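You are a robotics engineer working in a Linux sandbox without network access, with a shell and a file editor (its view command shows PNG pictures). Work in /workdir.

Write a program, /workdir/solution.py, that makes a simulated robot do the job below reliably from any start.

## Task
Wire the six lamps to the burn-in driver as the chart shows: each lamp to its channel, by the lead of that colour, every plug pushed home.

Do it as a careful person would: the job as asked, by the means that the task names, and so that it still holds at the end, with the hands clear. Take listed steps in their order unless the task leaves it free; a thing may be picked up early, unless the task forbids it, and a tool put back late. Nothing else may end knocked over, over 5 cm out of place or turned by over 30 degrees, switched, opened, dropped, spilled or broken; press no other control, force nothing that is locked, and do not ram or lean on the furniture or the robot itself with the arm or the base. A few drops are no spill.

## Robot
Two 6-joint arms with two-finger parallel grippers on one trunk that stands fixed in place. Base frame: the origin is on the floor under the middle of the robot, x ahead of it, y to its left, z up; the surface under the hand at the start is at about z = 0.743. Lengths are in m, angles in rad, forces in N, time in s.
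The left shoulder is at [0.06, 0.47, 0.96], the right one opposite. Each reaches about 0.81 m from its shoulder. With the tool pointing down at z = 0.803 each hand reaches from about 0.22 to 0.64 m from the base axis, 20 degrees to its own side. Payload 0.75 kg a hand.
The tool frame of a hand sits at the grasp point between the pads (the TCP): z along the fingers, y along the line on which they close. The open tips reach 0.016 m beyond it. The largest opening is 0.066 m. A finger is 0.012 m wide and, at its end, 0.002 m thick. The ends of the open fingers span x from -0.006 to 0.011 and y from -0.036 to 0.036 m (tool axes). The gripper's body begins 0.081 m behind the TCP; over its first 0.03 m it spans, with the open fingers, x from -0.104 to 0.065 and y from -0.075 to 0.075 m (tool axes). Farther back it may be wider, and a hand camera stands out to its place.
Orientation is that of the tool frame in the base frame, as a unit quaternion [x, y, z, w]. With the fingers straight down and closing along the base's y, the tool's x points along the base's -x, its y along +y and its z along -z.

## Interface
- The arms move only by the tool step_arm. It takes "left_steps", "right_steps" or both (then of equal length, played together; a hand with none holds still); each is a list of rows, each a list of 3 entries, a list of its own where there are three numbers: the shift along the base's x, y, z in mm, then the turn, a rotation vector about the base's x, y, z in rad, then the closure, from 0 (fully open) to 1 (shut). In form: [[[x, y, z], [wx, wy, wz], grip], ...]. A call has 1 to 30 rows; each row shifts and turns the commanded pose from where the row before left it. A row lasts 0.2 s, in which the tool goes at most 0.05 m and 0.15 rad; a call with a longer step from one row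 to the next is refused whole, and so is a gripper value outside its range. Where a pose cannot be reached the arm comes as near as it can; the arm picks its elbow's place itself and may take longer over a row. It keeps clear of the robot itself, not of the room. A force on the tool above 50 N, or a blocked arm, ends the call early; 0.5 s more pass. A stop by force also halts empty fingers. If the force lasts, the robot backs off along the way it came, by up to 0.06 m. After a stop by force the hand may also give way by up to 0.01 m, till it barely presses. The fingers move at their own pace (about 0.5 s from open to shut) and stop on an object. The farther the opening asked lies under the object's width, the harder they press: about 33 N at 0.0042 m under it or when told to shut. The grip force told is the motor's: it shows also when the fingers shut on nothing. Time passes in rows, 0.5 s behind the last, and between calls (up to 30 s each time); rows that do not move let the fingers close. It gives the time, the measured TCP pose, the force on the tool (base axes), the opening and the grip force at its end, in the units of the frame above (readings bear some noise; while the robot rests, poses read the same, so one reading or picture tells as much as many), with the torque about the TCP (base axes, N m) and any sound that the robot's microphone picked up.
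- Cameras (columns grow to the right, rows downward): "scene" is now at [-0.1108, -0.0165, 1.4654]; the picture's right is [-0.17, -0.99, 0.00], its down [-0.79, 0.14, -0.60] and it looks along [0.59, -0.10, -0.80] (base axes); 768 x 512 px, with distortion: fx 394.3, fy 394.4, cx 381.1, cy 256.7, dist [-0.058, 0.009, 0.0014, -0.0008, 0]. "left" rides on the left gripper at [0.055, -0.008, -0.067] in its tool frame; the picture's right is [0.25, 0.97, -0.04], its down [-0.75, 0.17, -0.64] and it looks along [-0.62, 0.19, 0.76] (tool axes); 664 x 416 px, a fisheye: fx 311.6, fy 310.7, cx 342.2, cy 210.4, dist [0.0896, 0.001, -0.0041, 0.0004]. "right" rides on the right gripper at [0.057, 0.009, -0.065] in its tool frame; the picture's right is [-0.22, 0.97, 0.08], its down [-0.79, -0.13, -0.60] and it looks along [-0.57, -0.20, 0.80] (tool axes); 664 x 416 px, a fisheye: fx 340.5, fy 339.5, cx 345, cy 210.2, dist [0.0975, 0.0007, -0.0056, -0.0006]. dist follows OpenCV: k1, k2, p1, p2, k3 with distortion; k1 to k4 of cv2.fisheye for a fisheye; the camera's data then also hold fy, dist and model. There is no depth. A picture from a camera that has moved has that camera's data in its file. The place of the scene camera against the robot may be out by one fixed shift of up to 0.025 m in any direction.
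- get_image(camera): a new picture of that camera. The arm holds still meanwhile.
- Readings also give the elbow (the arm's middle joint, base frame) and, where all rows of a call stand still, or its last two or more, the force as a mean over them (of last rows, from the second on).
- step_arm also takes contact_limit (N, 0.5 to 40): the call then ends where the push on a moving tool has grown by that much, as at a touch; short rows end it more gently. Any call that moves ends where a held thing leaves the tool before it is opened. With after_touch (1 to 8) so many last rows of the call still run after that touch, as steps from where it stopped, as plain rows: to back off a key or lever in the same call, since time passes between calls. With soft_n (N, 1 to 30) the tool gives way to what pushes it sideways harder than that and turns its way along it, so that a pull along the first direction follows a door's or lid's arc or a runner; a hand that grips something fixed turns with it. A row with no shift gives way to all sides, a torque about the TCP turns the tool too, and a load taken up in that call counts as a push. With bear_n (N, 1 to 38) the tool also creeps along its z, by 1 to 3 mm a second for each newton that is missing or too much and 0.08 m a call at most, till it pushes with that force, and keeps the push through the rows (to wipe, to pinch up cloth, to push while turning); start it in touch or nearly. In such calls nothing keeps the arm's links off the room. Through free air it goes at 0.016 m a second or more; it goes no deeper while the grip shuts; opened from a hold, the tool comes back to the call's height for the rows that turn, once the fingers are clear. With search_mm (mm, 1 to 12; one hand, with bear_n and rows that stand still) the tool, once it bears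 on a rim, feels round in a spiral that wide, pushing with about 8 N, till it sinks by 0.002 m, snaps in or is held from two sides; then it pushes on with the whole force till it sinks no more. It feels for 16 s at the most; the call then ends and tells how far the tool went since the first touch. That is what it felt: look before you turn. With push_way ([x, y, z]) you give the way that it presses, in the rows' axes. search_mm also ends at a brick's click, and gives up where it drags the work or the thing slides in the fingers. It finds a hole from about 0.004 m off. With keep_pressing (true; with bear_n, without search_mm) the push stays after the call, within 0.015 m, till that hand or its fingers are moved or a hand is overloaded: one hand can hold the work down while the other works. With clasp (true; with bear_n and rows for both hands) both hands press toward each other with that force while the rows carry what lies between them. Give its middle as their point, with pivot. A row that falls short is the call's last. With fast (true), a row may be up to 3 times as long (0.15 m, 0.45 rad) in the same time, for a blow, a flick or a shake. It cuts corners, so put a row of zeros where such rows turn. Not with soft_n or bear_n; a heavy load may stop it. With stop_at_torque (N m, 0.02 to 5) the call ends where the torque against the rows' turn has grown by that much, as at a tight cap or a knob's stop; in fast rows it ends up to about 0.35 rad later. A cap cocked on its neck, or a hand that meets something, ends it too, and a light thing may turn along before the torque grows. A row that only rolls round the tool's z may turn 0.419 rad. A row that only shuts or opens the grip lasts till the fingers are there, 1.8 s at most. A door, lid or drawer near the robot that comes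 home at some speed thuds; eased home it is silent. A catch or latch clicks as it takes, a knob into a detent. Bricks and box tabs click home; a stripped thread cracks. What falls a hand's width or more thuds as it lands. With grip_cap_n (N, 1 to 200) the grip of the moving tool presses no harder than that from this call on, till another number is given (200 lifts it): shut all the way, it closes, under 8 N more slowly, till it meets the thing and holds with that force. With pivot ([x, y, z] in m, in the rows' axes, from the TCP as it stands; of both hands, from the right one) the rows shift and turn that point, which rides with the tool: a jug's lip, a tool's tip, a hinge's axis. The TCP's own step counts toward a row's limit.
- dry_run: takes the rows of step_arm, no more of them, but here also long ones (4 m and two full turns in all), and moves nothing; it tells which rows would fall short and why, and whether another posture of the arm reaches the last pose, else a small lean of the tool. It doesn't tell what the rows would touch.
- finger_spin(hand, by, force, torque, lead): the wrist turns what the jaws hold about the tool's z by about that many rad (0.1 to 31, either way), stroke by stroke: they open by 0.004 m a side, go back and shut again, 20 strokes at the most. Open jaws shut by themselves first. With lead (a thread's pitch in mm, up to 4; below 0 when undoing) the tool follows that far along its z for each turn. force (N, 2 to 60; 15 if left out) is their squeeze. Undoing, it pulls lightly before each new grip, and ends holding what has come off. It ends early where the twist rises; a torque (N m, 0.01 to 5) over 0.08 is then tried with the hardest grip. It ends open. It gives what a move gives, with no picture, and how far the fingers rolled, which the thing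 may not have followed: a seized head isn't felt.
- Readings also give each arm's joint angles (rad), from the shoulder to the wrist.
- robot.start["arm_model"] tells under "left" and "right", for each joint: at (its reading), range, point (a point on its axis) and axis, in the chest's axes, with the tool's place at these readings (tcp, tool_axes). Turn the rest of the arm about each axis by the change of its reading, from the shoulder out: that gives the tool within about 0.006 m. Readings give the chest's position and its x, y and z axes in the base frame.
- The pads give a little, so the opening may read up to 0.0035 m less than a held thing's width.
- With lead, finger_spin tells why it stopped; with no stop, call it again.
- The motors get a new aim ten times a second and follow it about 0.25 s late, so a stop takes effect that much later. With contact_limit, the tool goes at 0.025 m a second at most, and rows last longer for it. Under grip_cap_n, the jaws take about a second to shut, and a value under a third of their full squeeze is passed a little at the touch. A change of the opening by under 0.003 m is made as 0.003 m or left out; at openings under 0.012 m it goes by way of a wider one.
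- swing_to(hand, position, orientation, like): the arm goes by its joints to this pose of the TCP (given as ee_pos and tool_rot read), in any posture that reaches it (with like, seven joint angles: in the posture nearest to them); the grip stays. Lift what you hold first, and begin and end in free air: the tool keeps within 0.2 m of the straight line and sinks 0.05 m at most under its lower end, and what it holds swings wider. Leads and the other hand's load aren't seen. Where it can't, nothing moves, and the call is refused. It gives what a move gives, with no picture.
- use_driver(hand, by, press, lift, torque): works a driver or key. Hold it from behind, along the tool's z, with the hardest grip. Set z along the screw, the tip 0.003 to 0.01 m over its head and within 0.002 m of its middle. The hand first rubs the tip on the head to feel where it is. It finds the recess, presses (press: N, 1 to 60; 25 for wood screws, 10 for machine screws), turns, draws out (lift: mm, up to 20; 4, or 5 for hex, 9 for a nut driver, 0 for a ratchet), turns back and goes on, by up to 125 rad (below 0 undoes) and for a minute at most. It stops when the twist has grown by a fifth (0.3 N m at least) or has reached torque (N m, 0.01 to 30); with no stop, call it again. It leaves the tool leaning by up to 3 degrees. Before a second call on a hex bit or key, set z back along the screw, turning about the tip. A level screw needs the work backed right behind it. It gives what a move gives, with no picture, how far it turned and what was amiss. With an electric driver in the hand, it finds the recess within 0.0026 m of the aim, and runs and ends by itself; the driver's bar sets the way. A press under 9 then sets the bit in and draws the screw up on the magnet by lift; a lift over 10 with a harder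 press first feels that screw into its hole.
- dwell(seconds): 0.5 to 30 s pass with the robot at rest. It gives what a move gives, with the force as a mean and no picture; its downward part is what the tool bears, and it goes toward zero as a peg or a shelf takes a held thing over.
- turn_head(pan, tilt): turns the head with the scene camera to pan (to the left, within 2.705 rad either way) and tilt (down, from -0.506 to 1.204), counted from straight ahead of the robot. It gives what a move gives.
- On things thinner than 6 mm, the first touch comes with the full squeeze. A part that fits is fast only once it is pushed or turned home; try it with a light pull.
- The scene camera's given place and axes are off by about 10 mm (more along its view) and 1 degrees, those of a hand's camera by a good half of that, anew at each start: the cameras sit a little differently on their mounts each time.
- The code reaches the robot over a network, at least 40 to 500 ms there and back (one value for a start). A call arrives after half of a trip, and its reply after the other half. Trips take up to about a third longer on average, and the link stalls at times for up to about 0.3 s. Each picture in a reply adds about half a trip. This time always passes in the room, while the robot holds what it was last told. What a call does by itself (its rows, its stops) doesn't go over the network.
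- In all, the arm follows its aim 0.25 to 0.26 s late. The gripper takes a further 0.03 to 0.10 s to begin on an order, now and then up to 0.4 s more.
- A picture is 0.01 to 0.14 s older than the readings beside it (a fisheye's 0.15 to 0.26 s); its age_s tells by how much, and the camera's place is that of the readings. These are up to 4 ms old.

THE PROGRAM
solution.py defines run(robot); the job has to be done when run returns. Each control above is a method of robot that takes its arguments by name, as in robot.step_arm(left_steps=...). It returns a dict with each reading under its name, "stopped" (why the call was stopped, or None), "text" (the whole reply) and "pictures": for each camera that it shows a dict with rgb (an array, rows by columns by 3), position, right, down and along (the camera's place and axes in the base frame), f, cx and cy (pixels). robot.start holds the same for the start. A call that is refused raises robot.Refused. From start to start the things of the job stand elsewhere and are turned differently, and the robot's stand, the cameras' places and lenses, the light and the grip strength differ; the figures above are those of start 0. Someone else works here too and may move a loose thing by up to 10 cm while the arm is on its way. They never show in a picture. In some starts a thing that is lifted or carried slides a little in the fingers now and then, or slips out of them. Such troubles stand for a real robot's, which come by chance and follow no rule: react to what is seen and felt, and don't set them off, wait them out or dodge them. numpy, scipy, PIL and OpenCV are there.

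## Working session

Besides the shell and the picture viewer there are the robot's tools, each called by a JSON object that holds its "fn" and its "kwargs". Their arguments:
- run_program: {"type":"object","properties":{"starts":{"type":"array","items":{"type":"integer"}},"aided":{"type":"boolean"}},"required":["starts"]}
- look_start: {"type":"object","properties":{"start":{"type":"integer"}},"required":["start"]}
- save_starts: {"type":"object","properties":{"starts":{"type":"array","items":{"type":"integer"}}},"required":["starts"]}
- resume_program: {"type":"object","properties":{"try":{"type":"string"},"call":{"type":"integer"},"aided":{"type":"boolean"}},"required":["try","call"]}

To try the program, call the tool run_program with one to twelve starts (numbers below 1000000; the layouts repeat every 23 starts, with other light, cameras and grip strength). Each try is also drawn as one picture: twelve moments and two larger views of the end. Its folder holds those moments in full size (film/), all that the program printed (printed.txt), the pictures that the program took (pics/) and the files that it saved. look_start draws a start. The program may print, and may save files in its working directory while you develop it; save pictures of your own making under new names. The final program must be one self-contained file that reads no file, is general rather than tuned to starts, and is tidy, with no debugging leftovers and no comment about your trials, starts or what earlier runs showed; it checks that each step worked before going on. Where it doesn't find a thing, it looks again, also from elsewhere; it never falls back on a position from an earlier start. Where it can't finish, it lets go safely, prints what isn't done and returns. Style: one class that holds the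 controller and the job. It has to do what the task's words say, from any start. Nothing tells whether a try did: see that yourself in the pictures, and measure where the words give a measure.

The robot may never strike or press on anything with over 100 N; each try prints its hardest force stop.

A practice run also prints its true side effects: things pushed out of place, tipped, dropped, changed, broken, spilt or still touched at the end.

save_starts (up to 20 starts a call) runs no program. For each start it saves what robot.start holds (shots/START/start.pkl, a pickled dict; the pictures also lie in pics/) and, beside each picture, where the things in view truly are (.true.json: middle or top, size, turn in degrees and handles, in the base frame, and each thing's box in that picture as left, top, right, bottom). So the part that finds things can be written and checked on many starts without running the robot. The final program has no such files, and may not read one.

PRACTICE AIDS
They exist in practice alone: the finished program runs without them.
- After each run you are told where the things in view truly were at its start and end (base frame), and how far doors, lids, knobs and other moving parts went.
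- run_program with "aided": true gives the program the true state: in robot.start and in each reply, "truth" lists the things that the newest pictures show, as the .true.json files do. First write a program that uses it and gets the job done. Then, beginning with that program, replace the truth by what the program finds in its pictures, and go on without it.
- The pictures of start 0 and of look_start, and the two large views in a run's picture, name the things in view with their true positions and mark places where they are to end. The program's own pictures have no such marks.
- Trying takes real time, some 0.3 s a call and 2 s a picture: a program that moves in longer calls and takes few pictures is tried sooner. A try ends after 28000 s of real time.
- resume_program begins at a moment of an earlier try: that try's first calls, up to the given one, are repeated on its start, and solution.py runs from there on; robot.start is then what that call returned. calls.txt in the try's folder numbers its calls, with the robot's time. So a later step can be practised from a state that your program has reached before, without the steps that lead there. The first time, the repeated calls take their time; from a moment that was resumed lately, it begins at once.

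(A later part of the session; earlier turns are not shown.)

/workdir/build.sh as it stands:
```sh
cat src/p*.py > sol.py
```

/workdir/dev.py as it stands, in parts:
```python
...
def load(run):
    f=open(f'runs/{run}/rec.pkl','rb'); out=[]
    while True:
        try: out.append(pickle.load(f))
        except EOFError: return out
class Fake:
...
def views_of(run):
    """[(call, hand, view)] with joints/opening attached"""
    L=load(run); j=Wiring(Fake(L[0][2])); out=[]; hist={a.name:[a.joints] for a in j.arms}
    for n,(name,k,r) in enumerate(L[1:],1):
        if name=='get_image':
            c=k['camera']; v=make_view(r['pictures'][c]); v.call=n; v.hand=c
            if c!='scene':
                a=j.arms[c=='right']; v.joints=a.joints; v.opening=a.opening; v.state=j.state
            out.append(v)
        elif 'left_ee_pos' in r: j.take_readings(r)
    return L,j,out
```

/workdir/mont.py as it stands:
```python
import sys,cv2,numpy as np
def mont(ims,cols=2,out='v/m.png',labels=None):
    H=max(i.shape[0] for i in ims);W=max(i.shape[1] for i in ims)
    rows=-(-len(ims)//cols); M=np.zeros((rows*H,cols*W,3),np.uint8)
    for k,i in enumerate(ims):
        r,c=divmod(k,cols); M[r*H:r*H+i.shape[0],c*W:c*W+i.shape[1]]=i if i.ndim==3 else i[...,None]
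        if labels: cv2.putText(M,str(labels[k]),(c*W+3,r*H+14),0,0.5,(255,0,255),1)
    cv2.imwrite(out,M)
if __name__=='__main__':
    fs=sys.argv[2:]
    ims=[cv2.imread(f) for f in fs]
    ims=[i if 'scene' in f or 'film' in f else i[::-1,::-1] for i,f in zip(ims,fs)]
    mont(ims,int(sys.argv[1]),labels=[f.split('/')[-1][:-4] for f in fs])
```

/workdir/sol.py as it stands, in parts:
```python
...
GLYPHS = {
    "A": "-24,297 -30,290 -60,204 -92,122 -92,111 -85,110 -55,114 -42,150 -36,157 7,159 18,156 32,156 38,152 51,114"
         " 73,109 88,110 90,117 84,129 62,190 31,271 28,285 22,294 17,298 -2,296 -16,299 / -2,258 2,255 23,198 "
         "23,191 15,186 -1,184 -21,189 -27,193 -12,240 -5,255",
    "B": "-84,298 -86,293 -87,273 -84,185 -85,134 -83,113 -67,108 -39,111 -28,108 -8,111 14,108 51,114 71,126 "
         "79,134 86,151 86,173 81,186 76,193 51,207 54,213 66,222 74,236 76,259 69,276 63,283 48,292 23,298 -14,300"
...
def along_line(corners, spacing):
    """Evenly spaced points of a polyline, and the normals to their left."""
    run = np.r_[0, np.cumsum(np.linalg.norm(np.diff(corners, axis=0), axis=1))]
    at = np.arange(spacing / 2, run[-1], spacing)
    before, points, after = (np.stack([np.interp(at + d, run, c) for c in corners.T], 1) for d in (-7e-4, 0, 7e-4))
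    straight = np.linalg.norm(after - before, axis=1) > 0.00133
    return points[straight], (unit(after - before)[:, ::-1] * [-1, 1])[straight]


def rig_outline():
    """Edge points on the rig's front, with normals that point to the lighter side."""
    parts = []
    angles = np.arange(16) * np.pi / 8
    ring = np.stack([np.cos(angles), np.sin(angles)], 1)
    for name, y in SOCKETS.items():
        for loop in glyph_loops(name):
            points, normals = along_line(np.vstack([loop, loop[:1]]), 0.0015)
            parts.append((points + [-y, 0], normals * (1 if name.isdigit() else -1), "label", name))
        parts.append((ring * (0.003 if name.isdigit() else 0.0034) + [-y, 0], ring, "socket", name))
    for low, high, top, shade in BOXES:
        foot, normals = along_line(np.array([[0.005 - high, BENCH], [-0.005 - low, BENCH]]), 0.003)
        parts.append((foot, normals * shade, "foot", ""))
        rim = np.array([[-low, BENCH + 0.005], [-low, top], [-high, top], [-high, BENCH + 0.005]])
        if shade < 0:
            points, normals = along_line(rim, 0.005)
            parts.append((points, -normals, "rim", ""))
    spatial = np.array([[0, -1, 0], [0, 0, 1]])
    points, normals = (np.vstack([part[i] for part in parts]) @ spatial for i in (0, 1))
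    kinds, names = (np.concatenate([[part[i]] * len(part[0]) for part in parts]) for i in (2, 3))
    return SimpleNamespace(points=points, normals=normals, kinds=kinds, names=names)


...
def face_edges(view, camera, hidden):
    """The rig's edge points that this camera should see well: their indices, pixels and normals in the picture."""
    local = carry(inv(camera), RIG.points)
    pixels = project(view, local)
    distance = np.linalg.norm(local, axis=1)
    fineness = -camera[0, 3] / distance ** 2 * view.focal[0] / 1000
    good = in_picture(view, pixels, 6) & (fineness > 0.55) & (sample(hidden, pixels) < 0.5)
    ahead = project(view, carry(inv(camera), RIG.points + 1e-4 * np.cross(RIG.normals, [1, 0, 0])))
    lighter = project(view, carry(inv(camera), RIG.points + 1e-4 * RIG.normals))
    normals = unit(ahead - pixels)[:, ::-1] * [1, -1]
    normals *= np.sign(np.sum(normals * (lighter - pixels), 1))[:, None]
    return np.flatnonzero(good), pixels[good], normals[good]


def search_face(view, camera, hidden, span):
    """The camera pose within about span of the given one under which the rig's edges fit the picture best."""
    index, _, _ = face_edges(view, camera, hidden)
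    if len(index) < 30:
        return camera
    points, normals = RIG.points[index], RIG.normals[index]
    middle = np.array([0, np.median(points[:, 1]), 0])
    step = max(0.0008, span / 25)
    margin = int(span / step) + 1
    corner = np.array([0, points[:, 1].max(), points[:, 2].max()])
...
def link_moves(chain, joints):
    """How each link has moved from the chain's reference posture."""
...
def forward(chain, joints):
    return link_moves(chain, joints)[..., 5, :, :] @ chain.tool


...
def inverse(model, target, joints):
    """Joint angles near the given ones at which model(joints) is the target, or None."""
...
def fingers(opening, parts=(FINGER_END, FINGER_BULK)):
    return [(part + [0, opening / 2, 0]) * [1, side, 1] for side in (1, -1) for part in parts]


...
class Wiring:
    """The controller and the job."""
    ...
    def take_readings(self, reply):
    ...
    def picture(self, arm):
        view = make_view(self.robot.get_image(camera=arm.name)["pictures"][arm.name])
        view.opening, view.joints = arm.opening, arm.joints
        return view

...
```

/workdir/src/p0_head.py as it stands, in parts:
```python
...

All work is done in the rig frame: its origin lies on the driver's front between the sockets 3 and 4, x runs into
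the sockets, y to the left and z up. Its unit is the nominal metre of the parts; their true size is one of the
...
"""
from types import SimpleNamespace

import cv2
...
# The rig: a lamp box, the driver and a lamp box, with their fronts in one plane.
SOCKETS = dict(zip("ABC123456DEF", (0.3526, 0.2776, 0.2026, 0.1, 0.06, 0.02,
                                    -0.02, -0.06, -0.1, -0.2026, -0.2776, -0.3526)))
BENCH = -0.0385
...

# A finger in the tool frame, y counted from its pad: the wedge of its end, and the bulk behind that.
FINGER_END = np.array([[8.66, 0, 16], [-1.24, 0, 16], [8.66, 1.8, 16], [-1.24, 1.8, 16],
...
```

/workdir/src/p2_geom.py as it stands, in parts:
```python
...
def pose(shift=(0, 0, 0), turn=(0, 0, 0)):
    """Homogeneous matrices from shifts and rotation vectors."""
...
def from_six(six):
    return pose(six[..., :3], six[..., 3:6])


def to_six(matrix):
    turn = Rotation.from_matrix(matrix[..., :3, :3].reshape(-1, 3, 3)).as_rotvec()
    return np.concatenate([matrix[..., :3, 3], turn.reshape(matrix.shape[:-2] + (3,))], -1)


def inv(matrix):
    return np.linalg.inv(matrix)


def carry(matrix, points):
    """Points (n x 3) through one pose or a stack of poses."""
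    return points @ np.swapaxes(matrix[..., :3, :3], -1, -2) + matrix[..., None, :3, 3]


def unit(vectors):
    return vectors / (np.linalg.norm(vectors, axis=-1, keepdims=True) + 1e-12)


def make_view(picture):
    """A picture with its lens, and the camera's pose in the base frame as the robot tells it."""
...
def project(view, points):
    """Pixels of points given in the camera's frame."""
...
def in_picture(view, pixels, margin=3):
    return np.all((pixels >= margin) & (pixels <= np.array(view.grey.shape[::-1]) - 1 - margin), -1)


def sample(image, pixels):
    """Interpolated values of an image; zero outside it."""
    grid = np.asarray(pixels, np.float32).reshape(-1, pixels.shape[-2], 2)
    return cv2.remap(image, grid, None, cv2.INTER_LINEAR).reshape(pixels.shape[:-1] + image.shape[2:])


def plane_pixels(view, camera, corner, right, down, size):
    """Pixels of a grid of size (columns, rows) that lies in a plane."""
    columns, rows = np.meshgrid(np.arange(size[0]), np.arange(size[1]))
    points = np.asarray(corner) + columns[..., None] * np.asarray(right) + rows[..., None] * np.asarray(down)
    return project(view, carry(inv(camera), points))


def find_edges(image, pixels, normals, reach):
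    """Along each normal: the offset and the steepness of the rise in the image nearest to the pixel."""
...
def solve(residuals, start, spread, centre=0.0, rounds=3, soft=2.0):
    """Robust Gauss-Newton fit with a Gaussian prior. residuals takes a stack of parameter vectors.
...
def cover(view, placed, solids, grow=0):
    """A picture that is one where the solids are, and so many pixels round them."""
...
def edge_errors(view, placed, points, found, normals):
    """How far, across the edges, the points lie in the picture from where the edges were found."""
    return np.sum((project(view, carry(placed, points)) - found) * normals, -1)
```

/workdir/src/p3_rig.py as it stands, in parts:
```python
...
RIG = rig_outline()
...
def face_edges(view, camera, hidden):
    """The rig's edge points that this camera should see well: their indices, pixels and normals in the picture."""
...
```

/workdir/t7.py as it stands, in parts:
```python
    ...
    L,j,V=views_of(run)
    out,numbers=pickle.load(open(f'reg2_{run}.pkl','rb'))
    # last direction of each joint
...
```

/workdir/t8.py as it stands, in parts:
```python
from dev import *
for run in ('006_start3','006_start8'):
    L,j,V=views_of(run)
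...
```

```bash
cd /workdir && cat > t9.py <<'EOF'
from dev import *
from scipy.optimize import least_squares
for run,size,bench in (('006_start3',0.972,0.742),('006_start8',0.9256,0.741)):
    L,j,V=views_of(run); VV={v.call:v for v in V}
    out,numbers=pickle.load(open(f'reg2_{run}.pkl','rb'))
    if run[-1]=='8': out=[o for o in out if o[1]!=19]
    jj=Wiring(Fake(L[0][2])); dirs={}; d=[np.zeros(6),np.zeros(6)]
    for n,(name,k,r) in enumerate(L[1:],1):
        if 'left_ee_pos' in r:
            old=[a.joints for a in jj.arms]; jj.take_readings(r)
            d=[np.clip(d[a.index]+(a.joints-old[a.index])/0.005,-1,1) for a in jj.arms]
        dirs[n]=d
    def lev(ch,q,com):
        m=link_moves(ch,q); p=(m[...,:3,:3]@ch.points[...,None])[...,0]+m[...,:3,3]; ax=(m[...,:3,:3]@ch.axes[...,None])[...,0]
        c=carry(forward(ch,q),np.array([com]))
        return -np.cross(ax,c-p)[...,2]
    cen=[]
    for ai,c,q,cam,info,mount in out:
        v=VV[c]; i,_,_=face_edges(v,cam,cover(v,inv(mount),fingers(v.opening),4)); cen.append(RIG.points[i].mean(0))
    for name,use in (('base',[1,1,1,0,0]),('harm1',[1,1,1,1,0]),('harm12',[1,1,1,1,1])):
        sp=np.r_[[.04]*6,[.05*use[1]+1e-6]*6,[.01*use[2]+1e-6]*6,[.01*use[3]+1e-6]*6,[.004]*3,[.04]*3,[.02*use[3]+1e-6]*6,[.02*use[4]+1e-6]*6]; N=len(sp); sp=np.r_[.03,.03,.015,.02,sp,sp,0.003]
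        G=[lev(j.arms[o[0]].chain,o[2],[0,0,-.11]) for o in out]; qm=np.mean([o[2] for o in out],0)
        def errs(X):
            E=[];M=[]
            for (ai,c,q,cam,info,mount),g,ce in zip(out,G,cen):
                a=j.arms[ai]; o=X[:,4+N*ai:4+N+N*ai]
                qq=q+o[:,:6]+o[:,6:12]*g+o[:,12:18]*np.tanh(g/0.005)+o[:,18:24]*dirs[c][ai]+o[:,30:36]*(q-qm)+o[:,36:42]*(q-qm)**2
                T=inv(pose(numbers[:3]+X[:,:3],(numbers[3]+X[:,3:4])*[0,0,1]))@forward(a.chain,qq)@from_six(o[:,24:30])@mount; T[:,:3,3]/=size+X[:,-1:]
                E.append(to_six(inv(cam)@T)); M.append(carry(T@inv(cam),ce[None])[:,0]-ce)
            return np.stack(E,1),np.stack(M,1)
        W=np.array([np.linalg.cholesky(inv(4*inv(o[4])+np.diag(np.repeat([.0005,.003],3)**2))).T for o in out])
        x,_,rest=solve(lambda X:(W@errs(X)[0][...,None]).reshape(len(X),-1),np.zeros(len(sp)),sp,rounds=5,soft=5)
        print(run,name,size+x[-1],round((rest**2).sum()+((x/sp)**2).sum(),1),'rms at marks',np.sqrt((errs(x[None])[1][0]**2).mean(0))*1000,'bench err',numbers[2]+x[2]+BENCH*size-bench)
        if name=='harm12':
            print((x[4:-1].reshape(-1,6)*1000).round(0)); 
        if name=='base' and run[-1]=='3': print(np.c_[[o[1] for o in out],(errs(x[None])[1][0]*1000).round(1),np.array(cen)[:,1],np.array([o[2] for o in out]).round(2)])
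EOF
python3 t9.py
```

```text
006_start3 base 0.9730668519803595 463.1 rms at marks [1.13  0.857 1.706] bench err 0.011228561971999618
[[13.     2.6    0.1   -0.5    0.203  0.8    0.33   1.79  -0.39   0.78   0.98 ]
 [15.     0.2   -0.5   -0.5    0.278  0.44   0.37   2.01  -0.29   0.35   0.74 ]
 [17.    -1.6    0.9    2.2    0.032  0.77   0.68   1.51  -0.05   0.48   0.97 ]
 [19.    -1.7    2.4    5.2   -0.017  0.72   0.46   1.81   0.32   0.5   -0.37 ]
 [21.     2.    -0.1    0.1    0.292  0.81   0.34   1.9   -0.28   0.91   1.68 ]
 [23.     1.3   -1.2   -0.2    0.255  0.54   0.09   1.93   0.19   1.3    0.49 ]
 [25.     0.6    0.7   -2.3    0.274  0.42   0.44   1.42   0.15   1.46   0.41 ]
 [27.    -0.9   -0.8    2.6    0.098  0.88   0.42   1.44   0.22   1.41   0.86 ]
 [29.    -1.1    1.6   -0.7    0.093  0.71   0.88   0.65   0.21   1.77   0.73 ]
 [34.     0.5   -0.3   -2.1    0.32   0.26   0.45   1.93  -0.2    0.37   0.53 ]
 [39.     1.5   -0.1   -1.8    0.278  0.43   0.52   1.82  -0.25   0.46   0.71 ]
 [44.    -0.6    0.2   -0.4    0.214  0.58   0.6    1.65  -0.3    0.58   0.89 ]
 [55.     1.6   -0.9    0.4   -0.146  0.83   0.33   1.75  -0.42   0.85   1.11 ]
 [57.     0.5    0.4   -0.5   -0.289  0.53   0.3    2.09  -0.53   0.4    0.93 ]
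 [59.    -1.3   -0.4    0.3   -0.029  0.84   0.7    1.48  -0.36   0.48   1.15 ]
 [61.    -1.2   -1.2    3.2   -0.022  0.81   0.46   1.8    0.18   0.48  -0.28 ]
 [63.    -0.1   -0.1   -0.5   -0.306  0.92   0.32   1.9   -0.41   0.98   1.74 ]
 [65.     0.4    0.3    1.2   -0.252  0.59  -0.02   2.06   0.15   1.23   0.5  ]
 [67.     0.9   -0.8   -1.1   -0.294  0.43   0.31   1.62   0.1    1.35   0.37 ]
 [69.    -0.7    0.2    1.1   -0.096  0.94   0.4    1.49   0.12   1.34   0.88 ]
 [71.    -0.4   -1.4   -0.6   -0.12   0.74   0.72   0.92   0.1    1.59   0.7  ]
 [76.    -0.4   -0.    -0.7   -0.322  0.38   0.37   2.08  -0.52   0.32   0.79 ]
 [81.     0.     0.3   -0.8   -0.292  0.54   0.46   1.92  -0.55   0.44   0.94 ]
 [86.     0.3    0.4   -0.9   -0.221  0.68   0.57   1.71  -0.52   0.58   1.05 ]]
006_start3 harm1 0.9773996972081305 243.9 rms at marks [0.878 0.614 1.044] bench err 0.010745686485692185
006_start3 harm12 0.977433074017204 229.8 rms at marks [0.874 0.536 1.076] bench err 0.009955843223521499
[[  23.  -22.  -26. -108.  -30.  -17.]
 [   0.   61.   56.  -12.    0.   -0.]
 [   0.   -1.   -2.   -8.    3.   -0.]
 [  -0.   -1.    3.   -2.    1.   -1.]
 [  -0.    0.   -2.  -10.   -8.   17.]
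 [   4.   13.   17.  -13.   24.    5.]
 [  -7.   10.  -11.   -5.   11.   -2.]
 [ -18.  -30.  -31.   12.    8.   33.]
 [   0.   98.   28.   -9.    0.   -0.]
 [   0.   -2.   -2.  -13.    2.   -0.]
 [   1.   -2.   -1.   -4.   -1.   -2.]
 [  -2.    2.   -1.   14.  -10.   33.]
 [  -7.   -4.   20.  -25.   21.    7.]
 [ -13.    9.  -13.    6.   11.   -6.]]
006_start8 base 0.9266026297480932 127.8 rms at marks [0.466 0.649 0.677] bench err 0.01246114714993396
006_start8 harm1 0.9270393894910348 100.8 rms at marks [0.563 0.529 0.576] bench err 0.01009685547484962
006_start8 harm12 0.9262337084421631 86.0 rms at marks [0.59  0.595 0.519] bench err 0.008824258468330681
[[-30. -16.  -0.  36.  -3.  28.]
 [  0.  22.  42.  -5. -17.  -0.]
 [  0.  -1.  -0.  -5.  -1.  -0.]
 [ -0.  -3.  -1.  -1.  -1.  -1.]
 [  2.  -2.  -3.   4. -12. -28.]
 [  3.  -2.   0.  -9.  10.   3.]
 [  7.   0.  -4.  -7.   3.  14.]
 [ 11.  -2.  -9. -16. -22.   2.]
 [  0.   0.  20. -10.   2.   0.]
 [  0.  -0.  -1.  -6.   2.   0.]
 [  0.  -0.   1.  -1.   0.   0.]
 [ -1.  -2.   1.  14.  -8.   2.]
 [ -2.  -5.   7.  -3.   2.   6.]
 [ -1.  15.   0.  -5.  11.  -1.]]
```

```bash
cd /workdir && cat > t10.py <<'EOF'
from dev import *
np.set_printoptions(precision=1,suppress=True,linewidth=190,formatter={'float':lambda x:'%7.1f'%x})
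run,hand,lo,hi=sys.argv[1],sys.argv[2],int(sys.argv[3]),int(sys.argv[4])
L=load(run); j=Wiring(Fake(L[0][2])); a=j.arms[hand=='right']
C=forward(a.chain,a.joints); cq=a.joints
for n,(name,k,r) in enumerate(L[1:],1):
    if hand+'_steps' in k:
        for s,w,g in k[hand+'_steps']:
            C=C.copy(); C[:3,3]+=np.array(s)/1000; C[:3,:3]=pose(turn=w)[:3,:3]@C[:3,:3]
        old=a.joints; j.take_readings(r); oc=cq
        cq=inverse(lambda q:forward(a.chain,q),C,a.joints)
        if lo<=n<=hi: print('%3d %2d dc'%(n,len(k[hand+'_steps'])),(cq-oc)*1000,'dq',(a.joints-old)*1000,'lead',(cq-a.joints)*1000)
EOF
python3 t10.py 006_start3 left 26 45; python3 t10.py 006_start3 right 70 86;  python3 t10.py 006_start8 left 30 45
```

```text
 26  9 dc [  455.3   -11.8    12.0    84.1   -55.1   451.0] dq [  454.0   -17.9    13.1    71.4   -55.9   448.1] lead [   -0.7    20.4   -17.4     5.7     7.1    -2.5]
 28  6 dc [ -168.8   434.6  -774.7   -23.6   353.0  -136.8] dq [ -169.4   453.9  -791.3   -15.3   362.2  -131.6] lead [   -0.2     1.0    -0.8    -2.6    -2.1    -7.7]
 30 11 dc [ -449.9  -430.9  1310.0  -386.4 -1413.3  -202.8] dq [ -445.9  -453.8  1328.5  -367.0 -1425.1  -230.2] lead [   -4.2    23.9   -19.2   -22.0     9.7    19.6]
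 31  2 dc [   -2.8    27.7   -57.1   -28.1    32.7    25.7] dq [   -8.8    29.3   -40.8   -24.7    21.7    19.0] lead [    1.8    22.3   -35.5   -25.5    20.7    26.3]
 32  2 dc [   11.7   -37.7    18.2    -6.7   -11.5    10.1] dq [    7.1    -4.2     3.3    -6.4    -3.2    10.9] lead [    6.5   -11.2   -20.6   -25.8    12.4    25.4]
 33  2 dc [   -7.1    37.2   -18.5     8.4    14.1   -16.4] dq [    1.4     4.0    -8.3    -5.8    12.7     5.3] lead [   -2.1    22.0   -30.9   -11.6    13.8     3.8]
 35  4 dc [  171.5    63.5  -108.4   -82.0    86.8   218.4] dq [  167.7    65.7  -112.7   -86.9    91.8   214.0] lead [    1.8    19.8   -26.5    -6.8     8.8     8.2]
 36  2 dc [   -1.6   -38.4    21.9    16.1   -17.9   -17.3] dq [   -0.0    -0.1     2.4    13.6    -7.7   -14.4] lead [    0.2   -18.6    -7.0    -4.3    -1.4     5.3]
 37  2 dc [    0.4    -2.8     2.7   -11.6    12.2    24.7] dq [   -0.1    -4.9     6.2   -16.5     1.7    31.7] lead [    0.7   -16.4   -10.5     0.6     9.2    -1.7]
 38  2 dc [    1.2    37.8   -20.2    19.8   -11.6   -35.7] dq [   -0.4     0.4    -7.4    37.2    -4.8   -57.5] lead [    2.3    20.9   -23.4   -16.8     2.4    20.1]
 40  4 dc [  149.8    86.1  -162.3   -65.4   136.6   204.9] dq [  147.4    89.2  -157.0   -76.5   120.6   216.5] lead [    4.7    17.8   -28.7    -5.7    18.5     8.6]
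 41  2 dc [    3.2   -39.0    -5.3    20.1     2.7   -32.2] dq [    3.5     0.2   -10.6    20.1    12.8   -28.6] lead [    4.4   -21.4   -23.4    -5.7     8.4     5.0]
 42  2 dc [   -6.0    -4.5    23.6   -14.3   -20.8    24.8] dq [    0.4    -4.0    13.9   -25.0   -22.0    31.5] lead [   -2.1   -21.9   -13.7     5.0     9.5    -1.6]
 43  2 dc [   -0.7     0.5   -25.3    24.6    23.1   -34.5] dq [   -2.8    -2.1    -9.2    32.6    15.5   -36.8] lead [    0.0   -19.3   -29.9    -3.0    17.1     0.7]
 45  6 dc [  112.9  -357.4   225.6    23.3   173.0    57.7] dq [  113.3  -361.2   195.0    14.6   187.2    62.9] lead [   -0.4   -15.6     0.7     5.8     2.9    -4.5]
 70  6 dc [ -204.4   324.5  -576.3   -14.8   254.6  -192.2] dq [ -200.0   319.2  -561.7   -14.8   251.9  -184.5] lead [   -0.9    23.7   -36.0    -3.1    13.1    -0.6]
 72 11 dc [ -357.1  -368.9  1205.5  -638.6 -1294.7   125.6] dq [ -369.9  -372.1  1176.3  -590.9 -1280.3    64.0] lead [   12.0    27.0    -6.8   -50.7    -1.3    61.0]
 73  2 dc [   16.0    17.7   -27.2   -56.3    16.7    57.7] dq [   13.8    17.7   -11.4   -54.2     3.7    56.6] lead [   14.1    27.1   -22.6   -52.8    11.6    62.2]
 74  2 dc [   -9.0   -17.9    18.9    -6.3     0.8     6.4] dq [   -1.2     0.3    10.1   -25.1     0.2    28.6] lead [    6.3     8.9   -13.8   -34.0    12.2    40.0]
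 75  2 dc [   -2.3   -18.0   -25.7    24.1    -0.3   -34.9] dq [   -3.4     0.2   -17.4    41.5     3.5   -53.3] lead [    7.4    -9.4   -22.1   -51.4     8.4    58.3]
 77  4 dc [  168.2   129.4  -163.5    -9.0   122.1   155.7] dq [  174.0    93.5  -155.4   -50.1   117.9   198.8] lead [    1.7    26.5   -30.2   -10.2    12.6    15.3]
 78  2 dc [  -15.1   -36.4    -4.8    21.8    -7.1   -47.6] dq [  -11.3     0.0    -6.4    17.8    -2.1   -45.4] lead [   -2.1   -10.0   -28.6    -6.3     7.6    13.1]
 79  2 dc [    8.1    -1.4    19.0     4.7     8.5    24.6] dq [    1.4    -0.5     4.2     3.3    -0.6    25.7] lead [    4.6   -10.9   -13.8    -4.9    16.8    12.0]
 80  2 dc [    0.6    -0.4   -19.5     1.3     2.1   -29.0] dq [    0.8     0.4    -2.4     7.7     5.0   -29.5] lead [    4.3   -11.7   -30.9   -11.3    13.9    12.5]
 82  4 dc [  139.9   142.7  -210.1    25.0   139.6   105.0] dq [  141.1   105.6  -212.6    19.3   144.6    99.6] lead [    3.1    25.4   -28.4    -5.6     8.9    17.9]
 83  2 dc [    0.3    -1.3    22.3     3.5   -18.4   -17.0] dq [    1.3     0.3    12.5    -0.6   -20.3     1.5] lead [    2.1    23.9   -18.6    -1.5    10.8    -0.6]
 84  2 dc [   -6.8   -15.6   -25.7     3.9    24.1    -4.6] dq [   -1.5     0.5   -14.0     1.9    20.1    -6.9] lead [   -3.1     7.7   -30.3     0.4    14.8     1.7]
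 85  2 dc [    6.6   -19.6    23.5     2.0   -17.9    16.6] dq [    0.5    -0.2     1.7     7.8    -6.0    10.2] lead [    2.9   -11.6    -8.6    -5.5     2.9     8.1]
 30 17 dc [ -844.0  -424.8  1275.5   144.4 -1369.6 -1078.1] dq [ -849.9  -431.8  1254.6   164.6 -1354.1 -1104.0] lead [    1.3    19.3    -9.7   -15.1    -2.4    14.9]
 31  2 dc [   12.1    26.0   -30.2  -125.4   -22.9   139.0] dq [    9.9    24.3   -11.2  -131.7   -26.8   147.0] lead [    3.5    21.0   -28.6    -8.8     1.4     6.9]
 32  2 dc [   -9.4     1.3    -1.7    22.0    14.5   -36.9] dq [   -4.7     1.4    -3.0    31.6     6.7   -46.7] lead [   -1.2    20.9   -27.4   -18.3     9.2    16.6]
 33  2 dc [    7.2    -3.4    18.3   -26.2   -14.0    40.1] dq [    2.5     0.1    -0.5   -27.2    -4.6    40.4] lead [    3.5    17.4    -8.6   -17.3    -0.2    16.3]
 35  4 dc [  209.6    17.3   -35.8  -442.5    29.3   613.8] dq [  212.4    15.3   -15.7  -510.4    20.1   684.0] lead [    0.7    19.4   -28.6    50.6     8.9   -53.9]
 36  2 dc [   -2.6   -35.9    -3.7    64.9   -13.4   -70.4] dq [   -1.2    -1.6    -3.3    89.5   -15.4   -98.9] lead [   -0.8   -14.9   -29.0    26.1    10.9   -25.4]
 37  2 dc [    3.6    24.2    13.7   -40.5    24.1    57.9] dq [   -0.1     0.7    -1.3     8.5    26.6     8.1] lead [    2.9     8.6   -14.0   -22.9     8.4    24.4]
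 38  2 dc [    1.1   -16.5     5.2   -44.7   -25.0    38.8] dq [    3.3     0.0     5.3   -96.8   -24.3    97.3] lead [    0.7    -7.9   -14.0    29.2     7.8   -34.1]
 40  4 dc [  195.9    64.4   -89.3  -194.3    99.7   355.9] dq [  191.8    38.0   -74.3  -179.3    94.7   336.0] lead [    4.7    18.6   -29.0    14.2    12.8   -14.1]
 41  2 dc [    6.9   -36.9    18.0    -9.7   -15.0    18.4] dq [   10.6    -1.4    -0.3   -15.3    -5.0    25.4] lead [    1.1   -16.9   -10.8    19.8     2.9   -21.1]
 42  2 dc [   -9.4    -0.3     1.7    10.9    12.4   -19.3] dq [   -3.6    -0.6     4.4   -10.0     3.0    -0.7] lead [   -4.8   -16.7   -13.5    40.7    12.3   -39.7]
 43  2 dc [    0.0    20.9   -19.8    16.3   -12.5    -6.9] dq [   -0.6     0.6    -9.6    38.2     2.0   -26.6] lead [   -4.2     3.6   -23.7    18.8    -2.2   -19.9]
 45  6 dc [   96.8  -430.4   196.2   152.5   250.4   -95.9] dq [   93.6  -416.5   179.4   159.1   243.8  -101.8] lead [   -1.0   -10.3    -6.9    12.2     4.4   -14.0]
```

```bash
cd /workdir && cp -r src src_old && python3 - <<'EOF'
import re
p='src/p0_head.py'; s=open(p).read()
a=s.index('All work is done'); b=s.index('"""\nfrom types')
s=s[:a]+"""All work is done in the rig frame: its origin lies on the bench under the middle of the driver's front, x runs into
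the sockets, y to the left and z up. The parts' shapes are given at their nominal size; their true size is measured.
"""+s[b:]
a=s.index('SOCKETS ='); b=s.index('# A finger in')
s=s[:a]+"""SOCKETS = dict(zip("ABC123456DEF", (0.35, 0.275, 0.2, 0.1, 0.06, 0.02, -0.02, -0.06, -0.1, -0.2, -0.275, -0.35)))
SOCKET_HEIGHT = 0.0385
BOXES = ((0.1645, 0.3855, 0.0705, 1), (-0.128, 0.128, 0.0895, -1), (-0.3855, -0.1645, 0.0705, 1))  # y, y, top, shade

"""+s[b:]
open(p,'w').write(s)
EOF
cat > src/p3_rig.py <<'EOF'


# ---------------------------------------------------------------- the rig and the chart

def glyph_loops(name):
    return [np.array([corner.split(",") for corner in loop.split()], float) * 1e-4 for loop in GLYPHS[name].split("/")]


def along_line(corners, spacing):
    """Evenly spaced points of a polyline, and the normals to their left."""
    run = np.r_[0, np.cumsum(np.linalg.norm(np.diff(corners, axis=0), axis=1))]
    at = np.arange(spacing / 2, run[-1], spacing)
    before, points, after = (np.stack([np.interp(at + d, run, c) for c in corners.T], 1) for d in (-7e-4, 0, 7e-4))
    straight = np.linalg.norm(after - before, axis=1) > 0.00133
    return points[straight], (unit(after - before)[:, ::-1] * [-1, 1])[straight]


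def rig_outline():
    """Edge points on the rig's front, with normals that point to the lighter side."""
    parts = []
    angles = np.arange(16) * np.pi / 8
    ring = np.stack([np.cos(angles), np.sin(angles)], 1)
    for name, y in SOCKETS.items():
        for loop in glyph_loops(name):
            points, normals = along_line(np.vstack([loop, loop[:1]]), 0.0015)
            parts.append((points + [-y, SOCKET_HEIGHT], normals * (1 if name.isdigit() else -1), "label"))
        parts.append((ring * (0.003 if name.isdigit() else 0.0034) + [-y, SOCKET_HEIGHT], ring, "socket"))
    for low, high, top, shade in BOXES:
        foot, normals = along_line(np.array([[0.005 - high, 0], [-0.005 - low, 0]]), 0.003)
        parts.append((foot, normals * shade, "foot"))
        if shade < 0:
            points, normals = along_line(np.array([[-low, 0.005], [-low, top], [-high, top], [-high, 0.005]]), 0.005)
            parts.append((points, -normals, "rim"))
    points, normals = (np.vstack([part[i] for part in parts]) @ [[0, -1, 0], [0, 0, 1]] for i in (0, 1))
    return SimpleNamespace(points=points, normals=normals, kinds=np.concatenate([[k] * len(p) for p, _, k in parts]))


RIG = rig_outline()


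def sized(points, size):
    """Points of the rig for a size, or a stack of sizes: each box grows about its own place on the bench."""
    y = points[..., 1:2]
    places = (np.abs(y) > 0.15) * (np.sign(y) * [0, SOCKETS["B"], 0] + [-0.02, 0, 0])
    return places + np.asarray(size)[..., None, None] * (points - places)


def front_pattern(size):
    """The rig's front as a picture of 1 mm pixels, with the rig frame's origin in column 420 and row 115."""
    def fill(shade, *loops):
        loops = [sized(np.c_[np.zeros(len(loop)), loop], size)[:, 1:] for loop in loops]
        cv2.fillPoly(pattern, [np.int32(np.round([420, 115] - 1000 * loop)) for loop in loops], shade)

    pattern = np.full((135, 840), 0.3, np.float32)
    for low, high, top, shade in BOXES:
        fill(1, [[low, 0], [high, 0], [high, top + 0.013 + 0.02 * (shade < 0)], [low, top + 0.013 + 0.02 * (shade < 0)]])
        fill(max(shade, 0.1), [[low, 0], [high, 0], [high, top], [low, top]])
    for name, y in SOCKETS.items():
        fill(float(name.isdigit()), *(loop * [-1, 1] + [y, SOCKET_HEIGHT] for loop in glyph_loops(name)))
        if name.isalpha():
            fill(0.1, [[y - 0.018, 0.08], [y + 0.018, 0.08], [y + 0.018, 0.14], [y - 0.018, 0.14]])
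    return pattern


def find_rig(view, bench_height):
    """Rough place, turn and size of the rig, from the light and dark blocks of its front in the scene picture."""
    step = 0.004

    def matches(yaws, sizes, zooms):
        patterns = [(size, zoom, cv2.resize(front_pattern(size), None, fx=zoom / 4, fy=zoom / 4,
                                            interpolation=cv2.INTER_AREA)) for size in sizes for zoom in zooms]
        for yaw in yaws:
            plane = pose([0.57, 0.1, bench_height], [0, 0, yaw])
            flat = sample(view.rgb.min(2), plane_pixels(view, inv(plane) @ view.told, [0, 0.85, 0.26],
                                                        [0, -step, 0], [0, 0, -step], (425, 110)))
            for size, zoom, pattern in patterns:
                _, score, _, (column, row) = cv2.minMaxLoc(cv2.matchTemplate(flat, pattern, cv2.TM_CCOEFF_NORMED))
                foot = [0, 0.85 - (column - 0.5) * step - 0.42 * zoom, 0.26 - (row - 0.5) * step - 0.115 * zoom]
                yield score, yaw, size, zoom, tuple(carry(plane, np.array([foot]))[0])

    _, yaw, _, zoom, _ = max(matches(np.arange(-0.42, 0.43, 0.02), [0.95, 1.05], np.arange(0.8, 1.22, 0.03)))
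    near = np.linspace(-1, 1, 9)
    score, yaw, size, _, foot = max(matches(yaw + 0.03 * near, np.arange(0.86, 1.15, 0.01), zoom + 0.04 * near))
    eye = view.told[:3, 3]
    return score, np.r_[eye + (foot - eye) * (bench_height - eye[2]) / (foot[2] - eye[2]), yaw, size]


def face_edges(view, camera, size):
    """The rig's edge points that this camera should see well: their indices, pixels and normals in the picture."""
    points = sized(RIG.points, size)
    local = carry(inv(camera), points)
    pixels = project(view, local)
    fineness = -camera[0, 3] / np.sum(local ** 2, 1) * view.focal[0] / 1000
    good = in_picture(view, pixels, 6) & (fineness > 0.55) & (sample(view.hidden, pixels) < 0.5)
    ahead = project(view, carry(inv(camera), points + 1e-4 * np.cross(RIG.normals, [1, 0, 0])))
    lighter = project(view, carry(inv(camera), points + 1e-4 * RIG.normals))
    normals = unit(ahead - pixels)[:, ::-1] * [1, -1]
    normals *= np.sign(np.sum(normals * (lighter - pixels), 1))[:, None]
    return np.flatnonzero(good), pixels[good], normals[good]


def search_face(view, camera, size, span):
    """The camera pose within about span of the given one under which the rig's edges fit the picture best."""
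    index, _, _ = face_edges(view, camera, size)
    if len(index) < 30:
        return camera
    points, normals = sized(RIG.points[index], size), RIG.normals[index]
    middle = np.array([0, np.median(points[:, 1]), SOCKET_HEIGHT])
    step = max(0.0008, span / 25)
    margin = int(span / step) + 1
    corner = np.array([0, points[:, 1].max(), points[:, 2].max()])
    cells = np.round((corner - points)[:, 1:] / step).astype(int)
    pattern = np.zeros((cells[:, 1].max() + 1, cells[:, 0].max() + 1, 2), np.float32)
    np.add.at(pattern, (cells[:, 1], cells[:, 0]), -normals[:, 1:])
    grid = (pattern.shape[1] + 2 * margin, pattern.shape[0] + 2 * margin)
    corner += [0, margin * step, margin * step]

    def match(trial):
        flat = sample(view.grey, plane_pixels(view, trial, corner, [0, -step, 0], [0, 0, -step], grid))
        flat = cv2.GaussianBlur(flat, (0, 0), 0.9)
        slope = np.stack([cv2.Sobel(flat, cv2.CV_32F, 1, 0), cv2.Sobel(flat, cv2.CV_32F, 0, 1)], -1)
        slope /= np.sqrt(np.sum(slope ** 2, -1, keepdims=True) + 30 ** 2)
        _, score, _, at = cv2.minMaxLoc(cv2.matchTemplate(slope, pattern, cv2.TM_CCORR))
        return score, pose([0, (at[0] - margin) * step, (at[1] - margin) * step]) @ trial

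    def varied(depth, roll, yaw):
        return pose(middle, [roll, 0, yaw]) @ pose(depth * unit(camera[:3, 3] - middle) - middle) @ camera

    wide = span > 0.02
    trials = [match(varied(depth * span, roll, yaw)) for depth in np.linspace(-0.7, 0.7, 7 if wide else 3)
              for roll in (np.linspace(-0.12, 0.12, 9) if wide else [0]) for yaw in ((-0.06, 0, 0.06) if wide else [0])]
    return max(trials, key=lambda trial: trial[0])[1]


def locate_camera(view, guess, size, span):
    """The pose of a hand camera in the rig frame and the rig's size, with their covariance; None if it isn't seen."""
    spread = np.r_[[span / 3] * 3, [1.5 * span] * 3, span / 3]
    x = np.r_[to_six(inv(guess) @ search_face(view, guess, size, span)), 0]
    for reach in (8, 6, 6, 4, 3, 2, 1.5) if span > 0.02 else (4, 3, 2, 1.5):
        index, pixels, normals = face_edges(view, guess @ from_six(x), size + x[6])
        if len(index) < 30:
            return None
        offsets, steepness = find_edges(view.grey, pixels, normals, reach)
        labels = RIG.kinds[index] == "label"
        seen = steepness > np.where(labels, 9, 3)
        points, normals, kinds = RIG.points[index][seen], normals[seen], RIG.kinds[index][seen]
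        found = pixels[seen] + offsets[seen, None] * normals
        noise = np.select([kinds == "foot", kinds == "rim"], [0.6, 1.0], 0.3) * reach / 1.5

        def residuals(xs):
            return edge_errors(view, inv(guess @ from_six(xs)), sized(points, size + xs[:, 6]), found, normals) / noise

        x, information, rest = solve(residuals, x, spread)
    marks = np.sum((kinds == "label") & (np.abs(rest) < 2.5))
    if marks < max(18, 0.65 * labels.sum()):
        return None
    return SimpleNamespace(camera=guess @ from_six(x), size=size + x[6], doubt=inv(information / 4 + np.eye(7)),
                           marks=marks, share=marks / labels.sum())
EOF
sh build.sh; cat > t11.py <<'EOF'
from dev import *
for s in range(12):
    f=sorted(glob.glob(f'runs/004_start{s}/pics/*scene.png'))[1]
    d=json.load(open(f[:-3]+'json')); d['rgb']=cv2.imread(f)[...,::-1]
    t=time.time(); sc,r=find_rig(make_view(d),0.743)
    T=json.load(open(glob.glob(f'/workdir/shots/{s}/**/*scene.true.json',recursive=True)[0]))['things']
    print(s,round(sc,2),r,T[1]['size'],T[1]['foot_top_z'],round(time.time()-t,1))
EOF
python3 t11.py
```

```text
0 0.82 [ 0.549 -0.012  0.743  0.     1.   ] [0.013, 0.013, 0.047] [0.743, 0.756] 2.8
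1 0.86 [0.562 0.09  0.743 0.    1.04 ] [0.013, 0.013, 0.049] [0.746, 0.759] 2.7
2 0.86 [0.563 0.119 0.743 0.148 1.02 ] [0.013, 0.013, 0.049] [0.75, 0.763] 2.7
3 0.87 [ 0.562 -0.005  0.743 -0.052  0.99 ] [0.013, 0.013, 0.046] [0.742, 0.754] 2.8
4 0.85 [0.528 0.116 0.743 0.048 1.   ] [0.013, 0.013, 0.046] [0.741, 0.754] 2.9
5 0.8 [ 0.558  0.093  0.743 -0.08   0.93 ] [0.012, 0.012, 0.044] [0.743, 0.756] 2.9
6 0.86 [ 0.582  0.02   0.743 -0.1    0.94 ] [0.012, 0.012, 0.045] [0.749, 0.761] 2.9
7 0.84 [ 0.552 -0.019  0.743 -0.112  0.93 ] [0.012, 0.012, 0.044] [0.735, 0.747] 2.9
8 0.83 [0.568 0.204 0.743 0.075 0.93 ] [0.012, 0.012, 0.044] [0.741, 0.755] 2.8
9 0.86 [0.542 0.115 0.743 0.04  1.   ] [0.013, 0.013, 0.047] [0.732, 0.745] 2.8
10 0.85 [ 0.566  0.154  0.743 -0.06   0.95 ] [0.012, 0.012, 0.045] [0.741, 0.753] 2.9
11 0.84 [0.527 0.025 0.743 0.028 1.01 ] [0.013, 0.013, 0.048] [0.733, 0.746] 2.8
```

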